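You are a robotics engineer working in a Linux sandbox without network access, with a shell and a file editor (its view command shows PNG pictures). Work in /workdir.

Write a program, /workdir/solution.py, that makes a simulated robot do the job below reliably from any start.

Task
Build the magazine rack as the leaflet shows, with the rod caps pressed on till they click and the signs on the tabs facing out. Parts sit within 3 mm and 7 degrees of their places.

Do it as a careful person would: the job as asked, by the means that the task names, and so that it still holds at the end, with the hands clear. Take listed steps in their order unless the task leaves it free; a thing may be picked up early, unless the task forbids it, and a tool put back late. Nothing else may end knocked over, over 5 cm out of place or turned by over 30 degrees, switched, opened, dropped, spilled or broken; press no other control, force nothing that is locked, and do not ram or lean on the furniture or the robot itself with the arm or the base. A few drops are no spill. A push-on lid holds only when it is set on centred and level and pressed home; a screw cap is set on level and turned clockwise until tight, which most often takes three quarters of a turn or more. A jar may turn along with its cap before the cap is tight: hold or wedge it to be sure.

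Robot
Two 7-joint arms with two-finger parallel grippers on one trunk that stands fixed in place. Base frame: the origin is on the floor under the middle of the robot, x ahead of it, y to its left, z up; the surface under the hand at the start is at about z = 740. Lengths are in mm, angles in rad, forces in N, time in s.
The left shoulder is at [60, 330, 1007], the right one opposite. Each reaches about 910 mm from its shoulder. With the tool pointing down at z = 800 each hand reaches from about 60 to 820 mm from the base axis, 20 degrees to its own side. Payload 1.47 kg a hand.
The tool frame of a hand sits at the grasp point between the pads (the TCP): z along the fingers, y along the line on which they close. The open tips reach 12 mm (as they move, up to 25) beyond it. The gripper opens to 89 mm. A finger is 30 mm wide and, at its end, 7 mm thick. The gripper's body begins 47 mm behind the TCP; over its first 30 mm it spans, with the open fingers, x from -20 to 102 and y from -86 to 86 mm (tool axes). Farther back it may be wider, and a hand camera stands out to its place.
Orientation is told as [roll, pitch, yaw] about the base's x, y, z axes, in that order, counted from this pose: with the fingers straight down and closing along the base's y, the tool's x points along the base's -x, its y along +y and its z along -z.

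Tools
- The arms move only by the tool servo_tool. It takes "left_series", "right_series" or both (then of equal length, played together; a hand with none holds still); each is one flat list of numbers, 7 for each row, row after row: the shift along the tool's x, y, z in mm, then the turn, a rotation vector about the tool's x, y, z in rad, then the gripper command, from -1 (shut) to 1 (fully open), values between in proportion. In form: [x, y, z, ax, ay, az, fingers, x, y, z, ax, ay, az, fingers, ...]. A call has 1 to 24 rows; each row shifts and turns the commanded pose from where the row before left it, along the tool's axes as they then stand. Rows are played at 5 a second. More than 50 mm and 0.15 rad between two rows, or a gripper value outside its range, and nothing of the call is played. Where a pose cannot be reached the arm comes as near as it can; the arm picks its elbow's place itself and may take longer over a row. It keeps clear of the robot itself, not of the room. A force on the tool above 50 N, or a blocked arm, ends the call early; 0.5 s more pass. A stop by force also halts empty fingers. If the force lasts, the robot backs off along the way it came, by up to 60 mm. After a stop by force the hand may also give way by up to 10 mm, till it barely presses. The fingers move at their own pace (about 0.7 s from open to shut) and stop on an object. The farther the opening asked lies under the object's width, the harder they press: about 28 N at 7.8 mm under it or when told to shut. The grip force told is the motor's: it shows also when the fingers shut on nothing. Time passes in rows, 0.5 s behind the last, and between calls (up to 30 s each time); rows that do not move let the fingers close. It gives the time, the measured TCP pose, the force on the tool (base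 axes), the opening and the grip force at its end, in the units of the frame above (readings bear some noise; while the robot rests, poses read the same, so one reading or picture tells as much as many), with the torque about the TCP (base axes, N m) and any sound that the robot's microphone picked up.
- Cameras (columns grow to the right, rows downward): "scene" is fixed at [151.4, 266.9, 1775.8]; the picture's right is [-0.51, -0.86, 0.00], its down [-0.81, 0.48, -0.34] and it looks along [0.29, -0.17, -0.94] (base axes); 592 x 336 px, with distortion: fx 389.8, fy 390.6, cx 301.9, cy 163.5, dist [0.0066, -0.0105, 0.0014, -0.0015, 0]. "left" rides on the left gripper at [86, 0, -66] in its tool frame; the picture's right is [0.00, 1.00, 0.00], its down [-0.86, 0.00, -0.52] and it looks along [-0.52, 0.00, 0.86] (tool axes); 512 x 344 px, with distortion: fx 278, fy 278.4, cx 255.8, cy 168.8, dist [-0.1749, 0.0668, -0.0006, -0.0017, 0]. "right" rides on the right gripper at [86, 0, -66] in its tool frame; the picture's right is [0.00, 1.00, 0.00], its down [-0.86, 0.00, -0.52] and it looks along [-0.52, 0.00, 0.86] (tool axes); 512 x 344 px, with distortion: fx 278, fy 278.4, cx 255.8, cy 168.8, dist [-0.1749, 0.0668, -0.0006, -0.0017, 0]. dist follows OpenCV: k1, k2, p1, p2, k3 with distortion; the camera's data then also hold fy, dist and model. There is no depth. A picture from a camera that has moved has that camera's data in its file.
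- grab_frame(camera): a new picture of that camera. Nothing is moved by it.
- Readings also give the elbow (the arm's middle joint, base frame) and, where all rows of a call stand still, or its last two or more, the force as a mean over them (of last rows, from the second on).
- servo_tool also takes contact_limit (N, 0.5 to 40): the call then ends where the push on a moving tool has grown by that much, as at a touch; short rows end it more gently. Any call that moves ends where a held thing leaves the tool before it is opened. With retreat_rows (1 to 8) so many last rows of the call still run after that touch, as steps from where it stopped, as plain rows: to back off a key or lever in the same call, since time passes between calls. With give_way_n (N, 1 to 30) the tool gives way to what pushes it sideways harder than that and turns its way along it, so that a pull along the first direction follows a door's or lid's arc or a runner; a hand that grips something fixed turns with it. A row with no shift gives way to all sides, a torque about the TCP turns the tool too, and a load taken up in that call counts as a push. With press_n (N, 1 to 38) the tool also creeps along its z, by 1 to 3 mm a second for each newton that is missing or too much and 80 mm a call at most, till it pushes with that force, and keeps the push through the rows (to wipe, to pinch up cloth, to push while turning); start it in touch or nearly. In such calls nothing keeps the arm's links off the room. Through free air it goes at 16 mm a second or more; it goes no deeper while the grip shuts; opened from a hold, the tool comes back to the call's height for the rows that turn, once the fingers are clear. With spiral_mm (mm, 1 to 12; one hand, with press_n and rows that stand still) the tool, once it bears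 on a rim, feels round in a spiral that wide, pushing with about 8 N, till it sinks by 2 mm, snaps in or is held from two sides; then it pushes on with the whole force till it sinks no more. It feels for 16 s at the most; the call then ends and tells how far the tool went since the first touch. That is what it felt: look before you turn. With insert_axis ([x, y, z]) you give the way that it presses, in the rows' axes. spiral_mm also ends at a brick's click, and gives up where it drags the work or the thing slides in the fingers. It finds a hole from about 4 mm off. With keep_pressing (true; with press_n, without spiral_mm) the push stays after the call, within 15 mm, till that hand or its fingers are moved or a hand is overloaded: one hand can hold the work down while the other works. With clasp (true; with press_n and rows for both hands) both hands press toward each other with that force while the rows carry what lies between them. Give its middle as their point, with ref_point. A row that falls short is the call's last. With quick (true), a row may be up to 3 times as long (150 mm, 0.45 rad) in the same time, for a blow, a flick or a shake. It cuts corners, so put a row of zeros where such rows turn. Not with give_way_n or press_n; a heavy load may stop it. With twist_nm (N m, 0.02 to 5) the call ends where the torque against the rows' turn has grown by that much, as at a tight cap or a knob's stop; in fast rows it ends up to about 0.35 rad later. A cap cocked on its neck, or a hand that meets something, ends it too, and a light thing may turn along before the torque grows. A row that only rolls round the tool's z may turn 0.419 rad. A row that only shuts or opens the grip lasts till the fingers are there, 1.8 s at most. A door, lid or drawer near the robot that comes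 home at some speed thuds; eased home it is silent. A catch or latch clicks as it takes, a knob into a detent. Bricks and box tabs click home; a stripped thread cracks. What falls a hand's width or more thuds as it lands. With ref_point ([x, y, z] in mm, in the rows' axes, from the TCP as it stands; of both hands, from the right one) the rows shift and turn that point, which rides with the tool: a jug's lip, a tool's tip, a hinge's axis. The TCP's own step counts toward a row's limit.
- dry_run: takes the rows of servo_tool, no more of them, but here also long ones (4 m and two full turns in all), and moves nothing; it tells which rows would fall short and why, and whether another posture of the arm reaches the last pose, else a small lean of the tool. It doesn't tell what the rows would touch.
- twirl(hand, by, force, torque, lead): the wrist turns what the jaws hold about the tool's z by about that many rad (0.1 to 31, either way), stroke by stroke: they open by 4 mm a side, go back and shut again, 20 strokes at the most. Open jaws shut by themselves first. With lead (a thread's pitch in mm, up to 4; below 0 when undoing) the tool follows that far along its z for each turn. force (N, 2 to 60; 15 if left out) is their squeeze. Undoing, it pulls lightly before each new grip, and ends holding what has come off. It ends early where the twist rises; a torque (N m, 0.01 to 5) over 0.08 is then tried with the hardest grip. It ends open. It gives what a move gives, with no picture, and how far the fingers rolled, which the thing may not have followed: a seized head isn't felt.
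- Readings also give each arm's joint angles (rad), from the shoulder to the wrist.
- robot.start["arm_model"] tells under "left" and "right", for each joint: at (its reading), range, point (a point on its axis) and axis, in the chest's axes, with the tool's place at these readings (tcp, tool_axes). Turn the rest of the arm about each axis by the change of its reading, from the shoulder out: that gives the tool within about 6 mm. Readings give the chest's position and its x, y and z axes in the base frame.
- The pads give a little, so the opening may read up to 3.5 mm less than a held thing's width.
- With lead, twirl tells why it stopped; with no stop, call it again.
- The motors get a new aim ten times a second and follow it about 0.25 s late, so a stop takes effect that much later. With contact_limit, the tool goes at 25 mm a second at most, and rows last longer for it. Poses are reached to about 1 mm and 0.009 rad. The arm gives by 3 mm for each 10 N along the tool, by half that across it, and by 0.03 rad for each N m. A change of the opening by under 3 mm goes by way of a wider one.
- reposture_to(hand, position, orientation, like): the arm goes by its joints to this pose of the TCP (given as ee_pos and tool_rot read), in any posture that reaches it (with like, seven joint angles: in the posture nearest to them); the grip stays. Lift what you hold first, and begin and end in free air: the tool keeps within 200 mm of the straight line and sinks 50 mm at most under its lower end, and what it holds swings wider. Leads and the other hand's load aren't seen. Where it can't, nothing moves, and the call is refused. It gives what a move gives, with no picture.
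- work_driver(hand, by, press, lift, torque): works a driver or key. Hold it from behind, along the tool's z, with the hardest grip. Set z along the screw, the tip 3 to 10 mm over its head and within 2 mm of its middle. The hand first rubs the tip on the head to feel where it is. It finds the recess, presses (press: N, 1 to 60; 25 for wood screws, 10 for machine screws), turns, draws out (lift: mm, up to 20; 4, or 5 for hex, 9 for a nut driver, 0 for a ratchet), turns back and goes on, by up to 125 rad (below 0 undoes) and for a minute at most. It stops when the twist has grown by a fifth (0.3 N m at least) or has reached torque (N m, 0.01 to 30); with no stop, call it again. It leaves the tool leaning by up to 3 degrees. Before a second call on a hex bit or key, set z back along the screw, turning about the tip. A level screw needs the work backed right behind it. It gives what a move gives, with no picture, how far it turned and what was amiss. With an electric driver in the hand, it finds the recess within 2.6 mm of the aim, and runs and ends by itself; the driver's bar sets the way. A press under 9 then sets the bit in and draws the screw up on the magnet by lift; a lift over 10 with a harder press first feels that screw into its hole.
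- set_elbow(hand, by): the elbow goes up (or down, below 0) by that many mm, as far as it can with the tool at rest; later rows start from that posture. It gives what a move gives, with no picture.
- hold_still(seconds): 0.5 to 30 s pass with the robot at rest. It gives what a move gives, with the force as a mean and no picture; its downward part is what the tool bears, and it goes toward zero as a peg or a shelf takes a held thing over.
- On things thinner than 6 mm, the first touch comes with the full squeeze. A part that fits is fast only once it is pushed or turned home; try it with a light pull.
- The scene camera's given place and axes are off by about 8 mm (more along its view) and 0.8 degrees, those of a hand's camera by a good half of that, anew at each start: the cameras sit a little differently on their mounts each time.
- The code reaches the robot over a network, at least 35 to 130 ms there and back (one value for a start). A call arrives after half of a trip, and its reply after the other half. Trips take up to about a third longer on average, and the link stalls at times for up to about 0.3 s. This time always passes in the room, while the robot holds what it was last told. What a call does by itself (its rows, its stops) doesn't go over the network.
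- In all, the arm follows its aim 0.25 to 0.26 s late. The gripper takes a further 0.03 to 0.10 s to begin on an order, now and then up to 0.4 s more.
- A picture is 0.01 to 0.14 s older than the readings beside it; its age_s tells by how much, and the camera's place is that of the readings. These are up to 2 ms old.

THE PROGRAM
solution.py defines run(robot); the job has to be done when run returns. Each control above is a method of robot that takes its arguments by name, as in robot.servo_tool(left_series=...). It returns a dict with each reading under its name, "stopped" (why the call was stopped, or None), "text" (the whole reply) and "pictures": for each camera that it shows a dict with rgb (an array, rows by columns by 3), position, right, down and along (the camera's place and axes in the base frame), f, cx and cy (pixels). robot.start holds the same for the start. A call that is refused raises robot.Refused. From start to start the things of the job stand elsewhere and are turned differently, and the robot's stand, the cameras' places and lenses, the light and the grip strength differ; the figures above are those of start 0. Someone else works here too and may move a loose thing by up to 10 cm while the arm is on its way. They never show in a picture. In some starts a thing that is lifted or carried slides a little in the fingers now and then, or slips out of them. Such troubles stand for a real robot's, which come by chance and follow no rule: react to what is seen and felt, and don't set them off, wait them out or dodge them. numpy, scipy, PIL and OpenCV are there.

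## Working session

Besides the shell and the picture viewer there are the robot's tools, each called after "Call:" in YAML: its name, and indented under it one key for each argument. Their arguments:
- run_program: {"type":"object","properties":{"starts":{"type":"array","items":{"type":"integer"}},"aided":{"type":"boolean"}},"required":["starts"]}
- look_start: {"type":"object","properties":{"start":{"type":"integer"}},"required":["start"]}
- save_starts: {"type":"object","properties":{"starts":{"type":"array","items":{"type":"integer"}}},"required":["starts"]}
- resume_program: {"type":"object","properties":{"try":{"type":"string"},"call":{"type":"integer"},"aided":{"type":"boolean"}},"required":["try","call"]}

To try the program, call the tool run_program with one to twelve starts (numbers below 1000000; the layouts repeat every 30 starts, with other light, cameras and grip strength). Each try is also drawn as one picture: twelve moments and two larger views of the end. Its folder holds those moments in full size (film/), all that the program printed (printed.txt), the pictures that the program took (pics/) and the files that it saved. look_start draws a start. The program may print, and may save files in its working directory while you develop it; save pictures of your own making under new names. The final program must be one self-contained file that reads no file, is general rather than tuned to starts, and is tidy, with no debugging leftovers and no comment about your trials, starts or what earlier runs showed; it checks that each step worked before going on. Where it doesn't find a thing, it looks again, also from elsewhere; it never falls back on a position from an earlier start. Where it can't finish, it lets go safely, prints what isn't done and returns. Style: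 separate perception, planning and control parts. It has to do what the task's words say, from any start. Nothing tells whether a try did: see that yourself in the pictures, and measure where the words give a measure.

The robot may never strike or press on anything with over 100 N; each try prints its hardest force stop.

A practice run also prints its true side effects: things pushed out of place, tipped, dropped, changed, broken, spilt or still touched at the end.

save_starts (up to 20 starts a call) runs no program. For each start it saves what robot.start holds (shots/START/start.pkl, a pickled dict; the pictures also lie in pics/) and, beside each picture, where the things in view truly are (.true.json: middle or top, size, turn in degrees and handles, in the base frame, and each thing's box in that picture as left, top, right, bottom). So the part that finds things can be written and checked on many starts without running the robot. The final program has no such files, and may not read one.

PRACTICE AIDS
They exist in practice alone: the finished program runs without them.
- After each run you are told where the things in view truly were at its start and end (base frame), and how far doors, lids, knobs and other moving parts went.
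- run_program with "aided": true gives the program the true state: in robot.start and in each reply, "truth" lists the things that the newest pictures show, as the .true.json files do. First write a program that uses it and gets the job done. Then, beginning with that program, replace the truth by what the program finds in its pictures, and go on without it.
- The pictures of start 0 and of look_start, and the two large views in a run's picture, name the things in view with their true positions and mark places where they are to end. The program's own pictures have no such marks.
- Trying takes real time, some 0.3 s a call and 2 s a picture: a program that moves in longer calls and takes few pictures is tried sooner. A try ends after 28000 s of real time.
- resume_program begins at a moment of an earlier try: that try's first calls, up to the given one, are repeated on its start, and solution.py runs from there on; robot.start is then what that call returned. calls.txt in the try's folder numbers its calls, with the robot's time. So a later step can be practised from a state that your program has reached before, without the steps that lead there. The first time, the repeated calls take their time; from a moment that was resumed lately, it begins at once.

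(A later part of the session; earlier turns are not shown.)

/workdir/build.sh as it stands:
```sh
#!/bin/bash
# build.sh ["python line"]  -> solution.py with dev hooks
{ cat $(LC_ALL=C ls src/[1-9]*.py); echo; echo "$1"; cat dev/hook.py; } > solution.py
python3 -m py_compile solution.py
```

```bash
cd /workdir && cat src/4_things.py
```

```text
# ---------------------------------------------------------------------------------------------
# Perception: the base and the calibration of the cameras on it
# ---------------------------------------------------------------------------------------------

def slot_rectangles():
    """(x, y, length, width) of the base's slots."""
    return ([(SLOT_X, k * SLOT_PITCH, *SLOT_SIZE) for k in range(-2, 3)]
            + [(TAB_SLOT_X, (k - 1.5) * SLOT_PITCH, *TAB_SLOT_SIZE) for k in range(4)])


def rectangle_outline(x, y, length, width, sense, step):
    pieces = []
    for side in (-1, 1):
        dx, dy = length / 2 - 2, width / 2 - 2
        pieces.append(edge((x - dx, y + side * width / 2, 0), (x + dx, y + side * width / 2, 0),
                           (0, side * sense, 0), step[0]))
        pieces.append(edge((x + side * length / 2, y - dy, 0), (x + side * length / 2, y + dy, 0),
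                           (side * sense, 0, 0), step[1]))
    return joined(pieces)


BASE_RIM = rectangle_outline(0, 0, *BASE_SIZE[:2], 1, (12, 8))
BASE_OUTLINE = joined([BASE_RIM, *(rectangle_outline(*slot, -1, (16, 5)) for slot in slot_rectangles())])
BASE_SHAPE = Shape(lambda eye: BASE_OUTLINE, BRIGHT)


def hidden(points, eye, standing):
    """Which points lie in or behind the plates that stand, each with its pose and a margin for its lean."""
    result = np.zeros(len(points), bool)
    for plate, pose, margin in standing:
        reach = np.array([plate.length / 2 + 2, plate.thickness / 2 + margin])
        box = np.array([(*-reach, -1), (*reach, plate.top_at(plate.length / 4))])
        local = pose.inv() @ points
        shares = (box[:, None] - local) / (pose.inv() @ eye - local + 1e-9)
        enter, leave = shares.min(0).max(1), shares.max(0).min(1)
        result |= (leave > np.maximum(enter, 0)) & (enter < 1)
    return result


def behind(standing, shape, pose):
    """What the standing plates leave to be seen of a shape near this pose."""
    def outline(eye):
        whole = shape.outline(eye)
        return whole.only(~hidden(pose @ whole.points, pose @ eye, standing))
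    return Shape(outline, shape.tint)


def relief(grey, valid):
    """Brightness against that of the surroundings, so that shadows count for little."""
    level = np.log(np.maximum(grey, 0) + 10).astype(np.float32)
    weight = valid.astype(np.float32)
    around = cv2.GaussianBlur(level * weight, (0, 0), 4) / (cv2.GaussianBlur(weight, (0, 0), 4) + 1e-6)
    return np.clip(cv2.GaussianBlur(level, (0, 0), 0.7) - around, -0.3, 0.3) * weight


def base_pattern(yaw, cell):
    """The base as it looks from above when turned so."""
    steps = span(184, cell / 2)
    x, y, _ = (at(yaw=yaw).inv() @ grid(steps, steps)).T
    grey = np.where((np.abs(x) < BASE_SIZE[0] / 2) & (np.abs(y) < BASE_SIZE[1] / 2), 170.0, 80.0)
    for slot_x, slot_y, length, width in slot_rectangles():
        grey[(np.abs(x - slot_x) < length / 2) & (np.abs(y - slot_y) < width / 2)] = 60
    grey = cv2.GaussianBlur(grey.reshape(len(steps), -1), (0, 0), 0.8)[::2, ::2]
    return relief(grey, np.ones_like(grey))


def find_base(view, height=MAT_Z + BASE_SIZE[2]):
    """Searches a whole picture for the base."""
    cell = 2.0
    xs, ys = view.pose.p[0] + span(420, cell), view.pose.p[1] + span(560, cell)
    colours, valid = view.from_above(at(z=height), xs, ys)
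    picture = relief(colours @ BRIGHT, valid)
    best = Found(Pose(), -np.inf)
    for yaw in span(45, 1.5):
        pattern = base_pattern(yaw, cell)
        match = cv2.matchTemplate(picture, pattern, cv2.TM_CCORR)
        row, column = np.array(np.unravel_index(match.argmax(), match.shape)) + len(pattern) // 2
        if match.max() > best.quality:
            best = Found(at(xs[row], ys[column], height, yaw=yaw), match.max())
    return fit([view], BASE_SHAPE, best.pose, (5, 5, 8, 0.5, 0.5, 2))


def refit_base(views, shape, rack):
    """The base near where it stood."""
    return fit(views, shape, rack, (3, 3, 0, 0, 0, 1), reaches=(8, 4, 2.5, 1.5))


def refind_base(views, shape, rack):
    """The base where it stood or, if it fits clearly better there, anywhere around."""
    near = refit_base(views, shape, rack)
    poses = [rack @ at(yaw=yaw) for yaw in span(15, 1.5)]
    candidates = distinct(search(views, shape, poses, grid(span(110, 2.5), span(110, 2.5))), (10, 10, 9), 8)
    far = max((refit_base(views, shape, rough.pose) for rough in candidates), key=lambda found: found.quality)
    return far if far.quality > near.quality + 0.1 else near


def calibrate(views, rack):
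    """Finds the cameras' mounting errors and the base's pose from pictures of the base from several sides."""
    cameras = list(dict.fromkeys(view.camera for view in views))
    on_rim = (np.arange(len(BASE_OUTLINE.points)) < len(BASE_RIM.points)).astype(int)
    level = at(*rack.p, yaw=rack.yaw)
    slack = np.r_[20, 20, 10, 5e-4, 5e-4, 0.05, np.tile([6, 6, 6, 0.01, 0.01, 0.01, 0.4, 0.4], len(cameras))]
    values = np.r_[np.zeros(6), *(np.r_[camera.mount_error, 0, 0] for camera in cameras)]

    def share_of(trial, camera):
        return trial[6:].reshape(-1, 8)[cameras.index(camera)]

    def apply():
        for camera in cameras:
            camera.mount_error = share_of(values, camera)[:6]
        for view in views:
            view.update()

    def misses(trial):
        points = level.nudged(trial) @ BASE_OUTLINE.points
        result = []
        for view, (pixels, normal, found, _) in zip(views, edges):
            own = share_of(trial, view.camera)
            projected = view.project(points, (view.tool @ CAMERA_MOUNT).nudged(own))
            result.append((((projected - pixels) * normal).sum(1) + own[6 + on_rim])[found])
        return np.concatenate(result)

    apply()
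    rough = [next(search([view], BASE_SHAPE, [rack], grid(span(14, 1), span(14, 1)))).pose for view in views]
    poses = [fit([view], BASE_SHAPE, pose, (5, 5, 8, 1, 1, 1)).pose for view, pose in zip(views, rough)]
    for reach in (2.5, 2.5, 2, 1.5):
        edges = [nearby_edges(view, BASE_OUTLINE.placed(pose), BRIGHT, reach) for view, pose in zip(views, poses)]
        for softness in (3, 1, 0.3):
            values = solve(misses, values, slack, softness, worth=150 * len(views))
        apply()
        poses = [level.nudged(values)] * len(views)
    shown = sum(shown.sum() for *_, shown in edges)
    return Found(poses[0], np.sum(np.abs(misses(values)) < 0.7) / max(shown, 1))


# ---------------------------------------------------------------------------------------------
# Perception: the loose parts
# ---------------------------------------------------------------------------------------------

class Colour(NamedTuple):
    hue: float
    hue_slack: float
    least_saturation: float
    tint: tuple

    def matches(self, rgb, leeway=0.0):
        hue, saturation, value = cv2.cvtColor(np.float32(rgb).reshape(1, -1, 3), cv2.COLOR_RGB2HSV)[0].T
        like = np.abs((hue - self.hue + 180) % 360 - 180) < self.hue_slack
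        return (like & (saturation > self.least_saturation - leeway) & (value > 15)).reshape(np.shape(rgb)[:-1])


COLOURS = {
    "red": Colour(0, 12, 0.6, (1, -0.6, -0.4)),
    "green": Colour(115, 40, 0.35, (-0.5, 1, -0.5)),
    "pink": Colour(345, 25, 0.27, (0.7, -1, 0.3)),
    "yellow": Colour(44, 14, 0.7, (0.6, 0.4, -1)),
    "blue": Colour(213, 22, 0.5, (-1, 0, 1)),
    "brown": Colour(18, 9, 0.4, (0.3, -0.3, -0.6)),
}
WOOD = (0.7, 0, -0.7)


def grey_of_mat(views, mat):
    """The colour in which pictures show the grey project board beside the base."""
    beside = mat @ grid(span(150, 20), (-140, -125, 125, 140))
    colours = np.concatenate([view.colours(beside) for view in views])
    colours = colours[colours.sum(1) > 60]
    return np.median(colours / colours.mean(1, keepdims=True), axis=0)


def plate_vertices(plate):
    return np.array([(x, side * plate.thickness / 2, z) for x, z in plate.outline for side in (-1, 1)], float)


def round_vertices(profile):
    turns = np.linspace(0, 2 * np.pi, 20, endpoint=False)
    return np.array([(radius * np.cos(turn), y, radius * np.sin(turn)) for y, radius in profile for turn in turns])


def body_shape(bodies, step, tint=None, shown=None):
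    """A thing made of convex bodies; `shown` picks the points of its outline that nothing covers."""
    def outline(eye):
        whole = joined([silhouette(vertices, eye, step) for vertices in bodies])
        return whole.only(shown(*whole.points.T)) if shown else whole
    return Shape(outline, tint)


def top_edge_shape(plate, tint):
    """The narrow upper face of a standing board, which shows even among other boards."""
    top = plate.outline[2:-2]
    half = plate.thickness / 2
    outline = joined([edge((a[0], side * half, a[1]), (b[0], side * half, b[1]), (0, side, 0), 6)
                      for a, b in zip(top, top[1:]) for side in (-1, 1)])
    return Shape(lambda eye: outline, tint)


def face_shape(plate, step, whole=False):
    """The face of a board that is turned toward the eye; if whole, with its holes and the rim where that shows."""
    corners = np.insert(np.array(plate.outline, float), 1, 0, axis=1)
    spokes = unit(round_vertices([(0, 1)]))[::2]

    def outline(eye):
        near = np.array([0, np.sign(eye[1]) * plate.thickness / 2, 0])
        pieces = []
        for a, b in zip(corners, np.roll(corners, -1, 0)):
            outward = unit(np.cross((0, 1, 0), b - a))
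            pieces.append(edge(a + near, b + near, outward, step))
            if whole and unit(eye - (a + b) / 2) @ outward > 0.5:
                pieces.append(edge(a - near, b - near, -unit(near), step))
        for x in (-HOLE_X, HOLE_X) if whole and abs(unit(eye)[1]) > 0.5 else ():
            pieces.append(Outline(near + (x, 0, HOLE_Z) + HOLE_RADIUS * spokes, np.cross(spokes, (0, 1, 0)), -spokes))
        return joined(pieces)
    return Shape(outline)


def distinct(candidates, apart, count):
    """The first few of the candidates that do not lie on an earlier one."""
    kept = []
    for candidate in candidates:
        if all((np.abs(other.pose.step_to(candidate.pose)[:3]) > apart).any() for other in kept):
            kept.append(candidate)
            if len(kept) == count:
                break
    return kept


def colour_spots(view, colour, plane):
    """Where patches of a colour lie on a plane, in its frame; the purest and largest come first."""
    for leeway in (0, 0.1, 0.2):
        mask = cv2.morphologyEx(np.uint8(colour.matches(view.rgb, leeway)) * view.free, cv2.MORPH_OPEN, np.ones((3, 3)))
        _, _, sizes, centres = cv2.connectedComponentsWithStats(mask)
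        areas = sizes[:, cv2.CC_STAT_AREA]
        yield from (view.on_plane(centres[k], plane) for k in np.argsort(-areas) if k and 30 < areas[k] < 5000)


def best_fits(views, shape, candidates, slack):
    fits = [fit(views, shape, candidate.pose, slack) for candidate in candidates]
    for f in fits: note('cand', P6(f.pose), round(f.quality, 2))
    return sorted((found for found in fits if found.quality > GOOD_FIT), key=lambda found: -found.quality)


def find_boards(views, mat, part):
    """Boards that stand on the project board, left of the base."""
    near = BASE_SIZE[1] / 2 + 10
    shifts = grid(span(96, 8), np.arange(near, near + 350))
    candidates = distinct(search(views, part.at_rest, [mat], shifts), (300, 15, 9), 4)
    return best_fits(views, part.at_rest, candidates, (3, 2, 1, 0, 0, 1))


def find_rods(views, mat, part):
    """Rods that lie on their rests, right of the base."""
    shifts = grid(span(170, 2), span(90, 3) - BASE_SIZE[1] / 2 - ROD_LENGTH - 70, [ROD_REST])
    candidates = distinct(search(views, part.at_rest, [mat], shifts), (15, 300, 9), 3)
    return best_fits(views, part.at_rest, candidates, (2, 3, 1, 0.5, 0, 1))


def find_coloured(views, mat, part):
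    """Small parts of one colour that lie or stand on the project board, right of the base."""
    level = mat @ at(z=part.height)
    spots = [Found(level @ Pose(spot), 1) for view in views for spot in colour_spots(view, part.colour, level)
             if -550 < spot[1] < -BASE_SIZE[1] / 2 - 15 and abs(spot[0]) < 220]
    candidates = []
    for spot, _ in distinct(spots, (8, 8, 9), 6):
        poses = [spot @ at(yaw=part.yaw + turn) @ Pose(-part.middle) for turn in span(10, 10)]
        candidates.append(next(search(views, part.at_rest, poses, grid(span(12, 1), span(12, 1)))))
    return best_fits(views, part.at_rest, distinct(candidates, (10, 10, 9), 4), (2, 2, 0.5, 0.5, 0, 4))


def find_carried(view, part, guess):
    """A part between the fingers, where it may have slid and turned."""
    pads = part.grasp @ at(z=tip_reach(part.width) - 8)
    poses = [guess @ pads @ at(pitch=turn) @ pads.inv() for turn in part.turns]
    rough = next(search([view], part.carried, poses, part.slides))
    fits = (fit([view], part.carried, pose, part.play, reaches=(6, 4, 2.5, 1.5)) for pose in (guess, rough.pose))
    unmoved, moved = fits
    note('   carried', P6(guess.inv() @ unmoved.pose), round(unmoved.quality, 2), P6(guess.inv() @ moved.pose), round(moved.quality, 2))
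    return moved if moved.quality > unmoved.quality + 0.05 else unmoved


def sign_pattern(view, poses):
    """The sign on a tab's face for each of its poses, freed of the picture's brightness and contrast."""
    xs, zs = span(10.5, 0.7), SIGN_Z + span(11.2, 0.7)
    face = grid(xs, [TAB.thickness / 2], zs)
    pixels = view.project(np.array([pose @ face for pose in poses]))
    pattern = np.log(view.sample(view.rgb @ LUMA, pixels) + 10).reshape(len(poses), len(xs), len(zs))
    pattern = ndimage.gaussian_filter(pattern, (0, 0.7, 0.7)) - ndimage.gaussian_filter(pattern, (0, 2, 2))
    return unit(pattern.reshape(len(poses), -1))


def follow_sign(view, sign, guess):
    """A tab between the fingers, by its sign as it looked when the tab was taken."""
    def moved(x, y, z, roll):
        return guess @ at(x, y, z + SIGN_Z, roll=roll) @ at(z=-SIGN_Z)

    def patterns(trials):
        return sign_pattern(view, [moved(*trial) for trial in trials])

    trials = np.insert(grid(span(4, 0.8), np.arange(-14, 4, 0.7), span(12, 4)), 0, 0, axis=1)
    best = trials[np.argmax(patterns(trials) @ sign)]
    reluctance = np.diag([1e-2, 2e-3, 4e-4, 2e-3])
    for _ in range(12):
        slopes = (patterns(best + 0.25 * np.eye(4)) - patterns(best - 0.25 * np.eye(4))) / 0.5
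        best = best + np.linalg.solve(slopes @ slopes.T + reluctance,
                                      slopes @ (sign - patterns([best])[0]) - reluctance @ best)
    return Found(moved(*best), patterns([best])[0] @ sign)


def find_along(views, shape, place, reach):
    """A part of the rack that may have shifted across the boards."""
    rough = next(search(views, shape, [place], grid([0], span(reach, 0.5))))
    return fit(views, shape, rough.pose, (0.5, 2, 0.5, 0, 0, 0.3))
```

```bash
cd /workdir && cat src/3_vision.py dev/hook.py dev/m.sh
```

```text
# ---------------------------------------------------------------------------------------------
# Perception: cameras and the fitting of outlines
# ---------------------------------------------------------------------------------------------

BRIGHT = np.float32([0.5, 0.4, 0.1])
LUMA = np.float32([0.3, 0.59, 0.11])
GAMMA = 2.2
GOOD_FIT = 0.6                     # the share of an outline that lies on edges when the thing is found,
FAIR_FIT = 0.4                     # and the share that will do where it is known to be


class Camera:
    """A hand camera, with what is known of the errors in its given place and of its colour cast."""

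    def __init__(self):
        self.mount_error = np.zeros(6)
        self.offsets = []
        self.grey = np.ones(3, np.float32)

    def note_offset(self, given_tool, read_tool):
        self.offsets.append(np.r_[given_tool.p - read_tool.p, rotvec_of(given_tool.axes @ read_tool.axes.T)])

    def tool_pose(self, given_tool):
        offset = np.median(self.offsets, axis=0)
        return Pose(given_tool.p - offset[:3], rotation(-offset[3:]) @ given_tool.axes)


class View:
    """One picture of a hand camera."""

    def __init__(self, picture, camera, read_tool, gap):
        self.rgb = picture["rgb"].astype(np.float32) / camera.grey
        self.focal = np.array([picture["f"], picture.get("fy", picture["f"])])
        self.centre = np.array([picture["cx"], picture["cy"]])
        self.distortion = picture.get("dist", np.zeros(5))
        axes = np.array([picture["right"], picture["down"], picture["along"]]).T
        self.given_tool = Pose(picture["position"], rotation(rotvec_of(axes))) @ CAMERA_MOUNT.inv()
        self.camera = camera
        camera.note_offset(self.given_tool, read_tool)
        self.update()
        self.free = self._free_of_fingers(gap)
        self._slopes = {}

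    def update(self):
        self.tool = self.camera.tool_pose(self.given_tool)
        self.pose = (self.tool @ CAMERA_MOUNT).nudged(self.camera.mount_error)

    def _free_of_fingers(self, gap):
        covered = np.ones(self.rgb.shape[:2], np.uint8)
        covered[5:-5, 5:-5] = 0
        tip = tip_reach(gap) - 1.3
        for sections in (((0, 0, 8), (17, 0, 9)), ((17, 0, 13), (40, -1, 14)), ((36, -1, 18), (62, -gap / 6, 34))):
            corners = np.array([(x, gap / 2 + y, tip - back) for back, *ys in sections for y in ys for x in (-16, 17)])
            for side in (1, -1):
                pixels = self.project(self.tool @ (corners * (1, side, 1)))
                cv2.fillConvexPoly(covered, cv2.convexHull(np.round(pixels).astype(np.int32)), 1)
        return 1 - cv2.dilate(covered, np.ones((5, 5), np.uint8))

    def project(self, points, pose=None):
        """Pixels of points in the base frame."""
        local = (pose or self.pose).inv() @ points
        depth = np.maximum(local[..., 2], 1e-3)
        x, y = np.clip(local[..., 0] / depth, -2, 2), np.clip(local[..., 1] / depth, -2, 2)
        k1, k2, p1, p2, k3 = self.distortion
        r2 = x * x + y * y
        gain = 1 + r2 * (k1 + r2 * (k2 + r2 * k3))
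        u = x * gain + 2 * p1 * x * y + p2 * (r2 + 2 * x * x)
        v = y * gain + 2 * p2 * x * y + p1 * (r2 + 2 * y * y)
        return np.stack([u, v], -1) * self.focal + self.centre

    def on_plane(self, pixel, plane):
        """The point of a plane that a pixel shows, in the plane's frame."""
        lens = np.array([[self.focal[0], 0, self.centre[0]], [0, self.focal[1], self.centre[1]], [0, 0, 1]])
        flat = cv2.undistortPoints(np.float64(pixel).reshape(1, 1, 2), lens, np.float64(self.distortion))
        eye = plane.inv() @ self.pose
        ray = eye.axes @ np.r_[flat.ravel(), 1]
        return eye.p - ray * eye.p[2] / min(ray[2], -1e-3)

    @staticmethod
    def sample(image, pixels, how=cv2.INTER_LINEAR):
        flat = pixels.reshape(-1, 2).astype(np.float32)
        table = np.resize(flat, (len(flat) // 256 + 1, 256, 2))
        values = cv2.remap(image, table, None, how, borderMode=cv2.BORDER_REPLICATE)
        return values.reshape(-1, *image.shape[2:])[:len(flat)].reshape(*pixels.shape[:-1], *image.shape[2:])

    def shows(self, pixels):
        return self.sample(self.free, pixels, cv2.INTER_NEAREST) > 0

    def colours(self, points):
        """The colours at those of the points that are in view."""
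        pixels = self.project(points)
        return self.sample(self.rgb, pixels)[self.shows(pixels)]

    def from_above(self, plane, xs, ys):
        """The picture as it falls on a plane's grid (rows along x), and where it is valid."""
        pixels = self.project(plane @ grid(xs, ys)).reshape(len(xs), len(ys), 2)
        return self.sample(self.rgb, pixels), self.shows(pixels)

    def layers(self, tint):
        return self.rgb if tint is None else (self.rgb @ np.float32(tint))[..., None]

    def slopes(self, tint):
        """Change per pixel to the right and downward, as a share of the brightness there."""
        key = None if tint is None else tuple(tint)
        if key not in self._slopes:
            smooth = cv2.GaussianBlur(self.layers(tint), (0, 0), 0.8).reshape(*self.free.shape, -1)
            level = cv2.GaussianBlur(self.rgb @ BRIGHT, (0, 0), 2)[..., None] + 15
            self._slopes[key] = [np.gradient(smooth, axis=axis) / level for axis in (1, 0)]
        return self._slopes[key]

    @cached_property
    def steepness(self):
        return np.linalg.norm(self.slopes(None), axis=(0, -1))


class Outline(NamedTuple):
    """Short pieces of edge: where they lie, which way they run and which way is outside."""
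    points: np.ndarray
    along: np.ndarray
    outward: np.ndarray

    def placed(self, pose):
        return Outline(pose @ self.points, self.along @ pose.axes.T, self.outward @ pose.axes.T)

    def only(self, keep):
        return Outline(*(part[keep] for part in self))

    def seen_in(self, view):
        """Pixels, directions and outward normals in a picture."""
        pixels = view.project(self.points)
        along = unit(view.project(self.points + 0.5 * self.along) - pixels)
        normal = along[:, ::-1] * (1, -1)
        outside = ((view.project(self.points + 0.5 * self.outward) - pixels) * normal).sum(1)
        return pixels, along, normal * np.where(outside < 0, -1, 1)[:, None]


def joined(outlines):
    return Outline(*(np.concatenate(parts) for parts in zip(*outlines)))


def edge(a, b, outward, step):
    a, b = np.array(a, float), np.array(b, float)
    count = max(1, int(round(np.linalg.norm(b - a) / step)))
    share = (np.arange(count)[:, None] + 0.5) / count
    return Outline(a + share * (b - a), np.tile(unit(b - a), (count, 1)), np.tile(outward, (count, 1)).astype(float))


def silhouette(vertices, eye, step):
    """The outline of a convex body as seen from a point."""
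    middle = vertices.mean(0)
    forward = unit(middle - eye)
    across = np.linalg.svd(forward[None])[2][1:]
    rays = vertices - eye
    ring = vertices[ConvexHull(rays @ across.T / np.maximum(rays @ forward, 1)[:, None]).vertices]
    pieces = []
    for a, b in zip(ring, np.roll(ring, -1, 0)):
        outward = unit(np.cross(b - a, a - eye))
        pieces.append(edge(a, b, outward * np.sign(outward @ (a - middle)), step))
    return joined(pieces)


class Shape(NamedTuple):
    """How a thing looks: its outline for an eye in its frame, and a tint that is stronger inside it."""
    outline: Callable
    tint: object = None

    def placed(self, pose, view):
        return self.outline(pose.inv() @ view.pose.p).placed(pose)


class Found(NamedTuple):
    pose: Pose
    quality: float


def edge_strength(view, shape, pose, shifts):
    """How well the outline lies on edges of the picture, for each of many shifts of the pose."""
    outline = shape.placed(pose, view)
    _, along, normal = outline.seen_in(view)
    pixels = view.project(outline.points + shifts[:, None])
    right, down = (view.sample(slope, pixels) for slope in view.slopes(shape.tint))
    across = right * normal[:, :1] + down * normal[:, 1:]
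    lengthwise = np.linalg.norm(right * along[:, :1] + down * along[:, 1:], axis=-1)
    across = np.linalg.norm(across, axis=-1) if shape.tint is None else -across[..., 0]
    strength = np.maximum(across - lengthwise, 0)
    shown = view.shows(pixels)
    return (shown * strength / (strength + 0.06)).sum(1) / np.maximum(shown.sum(1), max(0.5 * shown.shape[1], 1))


def search(views, shape, poses, shifts):
    """For each shift (in the poses' own axes), the best of the poses; the best fitting come first."""
    scores = np.array([np.mean([edge_strength(view, shape, pose, shifts @ pose.axes.T) for view in views], axis=0)
                       for pose in poses])
    best = scores.max(0)
    for index in np.argsort(-best):
        yield Found(poses[scores[:, index].argmax()] @ Pose(shifts[index]), best[index])


def nearby_edges(view, outline, tint, reach):
    """The edges of a picture within so many pixels of an outline: pixels, normals, found, in view."""
    pixels, along, normal = outline.seen_in(view)
    offsets = span(reach + 2, 0.5)
    line = pixels[:, None] + normal[:, None] * offsets[:, None]
    strip = np.stack([line + side * along[:, None] for side in (-1, 0, 1)])
    colours = view.sample(view.rgb, strip, cv2.INTER_CUBIC).mean(0)
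    level = (colours @ BRIGHT).mean(1)
    if reach < 3 and (tint is None or tint is BRIGHT):     # a lens blurs linear light, so edges lie true in that
        scale = level[:, None, None] + 5
        colours = scale / GAMMA * (np.maximum(colours, 0) / scale) ** GAMMA
    slope = 2 * ndimage.gaussian_filter1d(colours, 1.2, axis=1, order=1, mode="nearest")
    slope = np.linalg.norm(slope, axis=-1) / 1.7 if tint is None else -slope @ np.float32(tint)
    before, here, after = slope[:, 3:-5], slope[:, 4:-4], slope[:, 5:-3]
    peaks = np.where((here >= before) & (here > after), here, 0)
    pick = np.arange(len(pixels)), np.argmax(peaks * np.exp(-0.5 * (offsets[4:-4] / reach) ** 2), axis=1)
    bend = np.minimum(before[pick] - 2 * here[pick] + after[pick], -1e-6)
    offset = offsets[4:-4][pick[1]] + 0.25 * np.clip((before[pick] - after[pick]) / bend, -2, 2)
    shown = view.shows(pixels)
    found = shown & (peaks[pick] > 1.5 + 0.02 * level)
    return pixels + normal * offset[:, None], normal, found, shown


def solve(misses, start, slack, softness, worth=60):
    """Robust least squares on misses in pixels, with each unknown held near 0 by its slack.

    Neighbouring misses err alike, so together they count as no more than `worth` measurements.
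    """
    values = start.copy()
    base = misses(values)
    if len(base) < 4:
        return values
    nudges = np.minimum(slack, 1) * 1e-2
    slopes = np.stack([(misses(values + step) - base) / size for step, size in zip(np.diag(nudges), nudges)], 1)
    trust = min(1.0, worth / len(base)) / 0.25 ** 2
    for _ in range(8):
        miss = base + slopes @ (values - start)
        weighted = slopes.T * (trust / (1 + (miss / softness) ** 2))
        values = values - np.linalg.solve(weighted @ slopes + np.diag(slack ** -2.0),
                                          weighted @ miss + values / slack ** 2)
    return values


def fit(views, shape, guess, slack, reaches=(4, 2.5, 1.5)):
    """Lays a shape on the pictures' edges. The slack is how far off the guess may be (mm and degrees)."""
    slack = np.r_[slack[:3], np.radians(slack[3:]), 0.2] + 1e-4
    values = np.zeros(7)
    for reach in reaches:
        pose = guess.nudged(values)
        outlines = [shape.outline(pose.inv() @ view.pose.p) for view in views]
        edges = [nearby_edges(view, outline.placed(pose), shape.tint, reach) for view, outline in zip(views, outlines)]

        def misses(trial):
            moved = guess.nudged(trial)
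            return np.concatenate([((view.project(moved @ outline.points) - pixels) * normal).sum(1)[found] + trial[6]
                                   for view, outline, (pixels, normal, found, _) in zip(views, outlines, edges)])

        values = solve(misses, values, slack, softness=reach / 4)
    expected = sum(max(shown.sum(), 0.4 * len(shown)) for *_, shown in edges)
    return Found(guess.nudged(values), np.sum(np.abs(misses(values)) < 0.7) / max(expected, 1))




# ===== development hooks =====
import pickle as _pk, sys as _sys
np.set_printoptions(precision=2, suppress=True, linewidth=200)
def P6(p): return np.r_[p.p, Rotation.from_matrix(p.axes).as_euler('xyz', degrees=True)].round(2)
_LOG = []
class _Spy:
    def __init__(s, r):
        s.old = []; s._r = r; s.start = r.start; s.Refused = r.Refused; s.f = open('trace.txt', 'w')
        if 'FROM' in globals():
            _LOG.extend(_pk.load(open(f'/workdir/runs/{FROM[0]}/log.pk', 'rb'))[:FROM[1] + 1]); s.start = {}
            for o in _LOG:
                if not isinstance(o[2], str): s.start.update(o[2])
        else: _LOG.append(('start', {}, s.start))
    def __getattr__(s, n):
        def call(**k):
            if len(_LOG) < len(s.old):
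                o = s.old[len(_LOG)]; assert o[0] == n, ('replay differs', len(_LOG), o[0], n)
                _LOG.append(o)
                if isinstance(o[2], str): raise s.Refused(o[2])
                return o[2]
            try: rep = getattr(s._r, n)(**k)
            except s.Refused as e:
                _LOG.append((n, k, str(e))); print(len(_LOG) - 1, n, 'REFUSED', e, file=s.f, flush=True); raise
            _LOG.append((n, k, rep))
            hs = [h for h in ('left', 'right') if h + '_series' in k or k.get('hand') == h]
            o = {a: b for a, b in k.items() if 'series' not in a and a not in ('position', 'orientation', 'like', 'hand')}
            line = f"{len(_LOG)-1} {n[:5]} {o or ''}"
            for h in hs:
                if h + '_ee_pos' in rep:
                    line += f" t{rep['time_s']} {h[0]} n{len(k.get(h+'_series',[]))//7} {rep[h+'_ee_pos']} {np.degrees(rep[h+'_tool_rot']).round(1)} F{rep[h+'_wrist_force']} T{rep[h+'_torque']} g{rep[h+'_finger_gap']} e{rep[h+'_elbow'][2]:.0f}"
            ex = [l for l in rep.get('text', '').split('\n') if not l.startswith(('left_', 'right_', 'chest', 'time_s', 'taken', 'left joints', 'right joints'))]
            print(line, *ex, file=s.f, flush=True)
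            return rep
        return call
def note(*a):
    print(f'[{len(_LOG)-1}]', *a, file=_NOTES, flush=True)
_NOTES = open('notes.txt', 'w') if 'OFFLINE' not in globals() else _sys.stdout
_run = run
def run(robot):
    try: _run(_Spy(robot))
    finally: _pk.dump(_LOG, open('log.pk', 'wb'))
def dev_steps(b):
    steps = b.steps()
    if 'ONLY' in globals(): steps = [s for s in steps if any(k in s[0] for k in ONLY)]
    if 'FROM' not in globals(): return steps
    rd = {}; V = []
    for n, k, r in _LOG:
        if isinstance(r, str): continue
        rd.update(r)
        if n == 'grab_frame' and len(V) < 10:
            h = k['camera']; V.append(View(r['pictures'][h], getattr(b, h).camera, at(*rd[h+'_ee_pos'], *np.degrees(rd[h+'_tool_rot'])) @ FINGERS_DOWN, rd[h+'_finger_gap']))
    b.rack = calibrate(V, find_base(V[0]).pose).pose
    b.mat = b.rack @ at(z=-20)
    for h in (b.left, b.right): h.camera.grey = grey_of_mat([v for v in V if v.camera is h.camera], b.mat)
    k = [s.name for s in steps].index(FROM[2])
    b.built = [(s.part, s.place) for s in steps[:k] if s.part]
    if any(p.plate is TAB for p, _ in b.built) or (len(FROM) > 3 and 'tab' in FROM[2]): b.tab_hand = b.left if b.rack.p[1] < 135 else b.right
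    for h in (b.left, b.right): h.opening = 0 if h.reading('finger_force') > 10 else h.gap
    if 'EXTRA' in globals(): return [Step('extra', lambda: EXTRA(b))]
    if len(FROM) > 3:
        first = steps[k]; once = []
        def act():
            if not once: once.append(1); raise Lost('resumed')
            first.action()
        steps[k] = first._replace(action=act)
    return steps[k:]
if 'DROP' in globals():
    import random as _random
    _play = Link.play; _D = {}
    def _dplay(self, moves, **o):
        if not _D: _D.update(r=_random.Random(str(self.robot.start['pictures']['left']['position']) + str(DROP.get('seed', 0))), loads={})
        for hand, stations in moves.items():
            if hand.load and hand.load.home and not hand.opening and any(k in hand.load.part.name for k in DROP['parts']):
                if hand.load not in _D['loads']:
                    _D['loads'][hand.load] = _D['r'].randint(*DROP['rows']) if _D['r'].random() < DROP['p'] else -1
                k = _D['loads'][hand.load]
                if k >= 0:
                    _D['loads'][hand.load] -= len(stations)
                    if k < len(stations):
                        _play(self, {hand: stations[:k + 1]}, **o)
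                        note('DROP', hand.load.part.name, P6(hand.load_pose))
                        g = 2 * (hand.load.part.width + 6) / FULL_GAP - 1
                        self.call('servo_tool', **{hand.side + '_series': [0, 0, 0, 0, 0, 0, g] * 3})
                        hand.check_load(f'({hand.side} hand): the held thing left')
        return _play(self, moves, **o)
    Link.play = _dplay
W=${W:-170} dev/n.sh "$@" | grep -v "=====\|reversal\|survey base\| stray \|sign\|lifted 20\|Looking\|\] seated\|pick in False"
```

```bash
cd /workdir && cp -r src dev/src_v7 && ./build.sh "import warnings; warnings.filterwarnings('ignore','Gimbal')" && cat dev/n.sh dev/stats.py | head -60; ls runs | tail -8
```

```text
#!/bin/bash
# compact notes of the recoveries
for r in "$@"; do echo "######## $r"; awk '/=====/{print;on=0;next} /DROP|Looking/{on=1} on&&!/ fork | option |\] close |\] grip |\] held |\] pressed |cand|carried|peck|\] wall|\] level|\] base /{ if($2=="stray"){ if($(NF-2)+0>0.45 || $NF+0>0.45) print } else print}' runs/$r/notes.txt | sed 's/  */ /g' | cut -c1-${W:-190}; done
import sys,re,glob
import numpy as np
for d in sorted(glob.glob(f'/workdir/runs/{sys.argv[1]}*'),key=lambda s:int(s.split('start')[1])):
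    out=[];cur=None
    for l in open(d+'/notes.txt'):
        m=re.match(r'\[\d+\] ===== (.*)',l)
        if m: cur={'n':m[1],'peck':0,'held':[],'rod':0,'x':''};out.append(cur);continue
        if cur is None: continue
        if '] peck' in l: cur['peck']+=1
        if '] rod ' in l: cur['rod']+=1
        if 'leans' in l: cur['x']+='l'
        if 'Looking again' in l: cur['x']+='LOST'
        if 'base lost' in l: cur['x']+='BL'
        if 'blocked' in l: cur['x']+='B'
        m=re.match(r'\[\d+\] held \[(.*)\] (.*)',l)
        if m:
            v=np.array(m[1].split(),float); cur['held'].append(v)
    def f(c):
        big=[f"({v[0]:.0f},{v[1]:.0f},{v[2]:.1f},r{v[3]:.0f},p{v[4]:.0f})" for v in c['held'] if np.abs(v[:3]).max()>3]
        n=c['n'].split(); n=n[0][0]+n[-1][0]
        return f"{n}{c['peck'] or c['rod'] or ''}{'h%d'%len(c['held']) if len(c['held'])>1 else ''}{c['x']}{''.join(big)}"
    print(d.split('_')[-1],' '.join(map(f,out[1:])))
034_start13
034_start3
035_start1
035_start10
035_start2
035_start29
035_start4
035_start5
```

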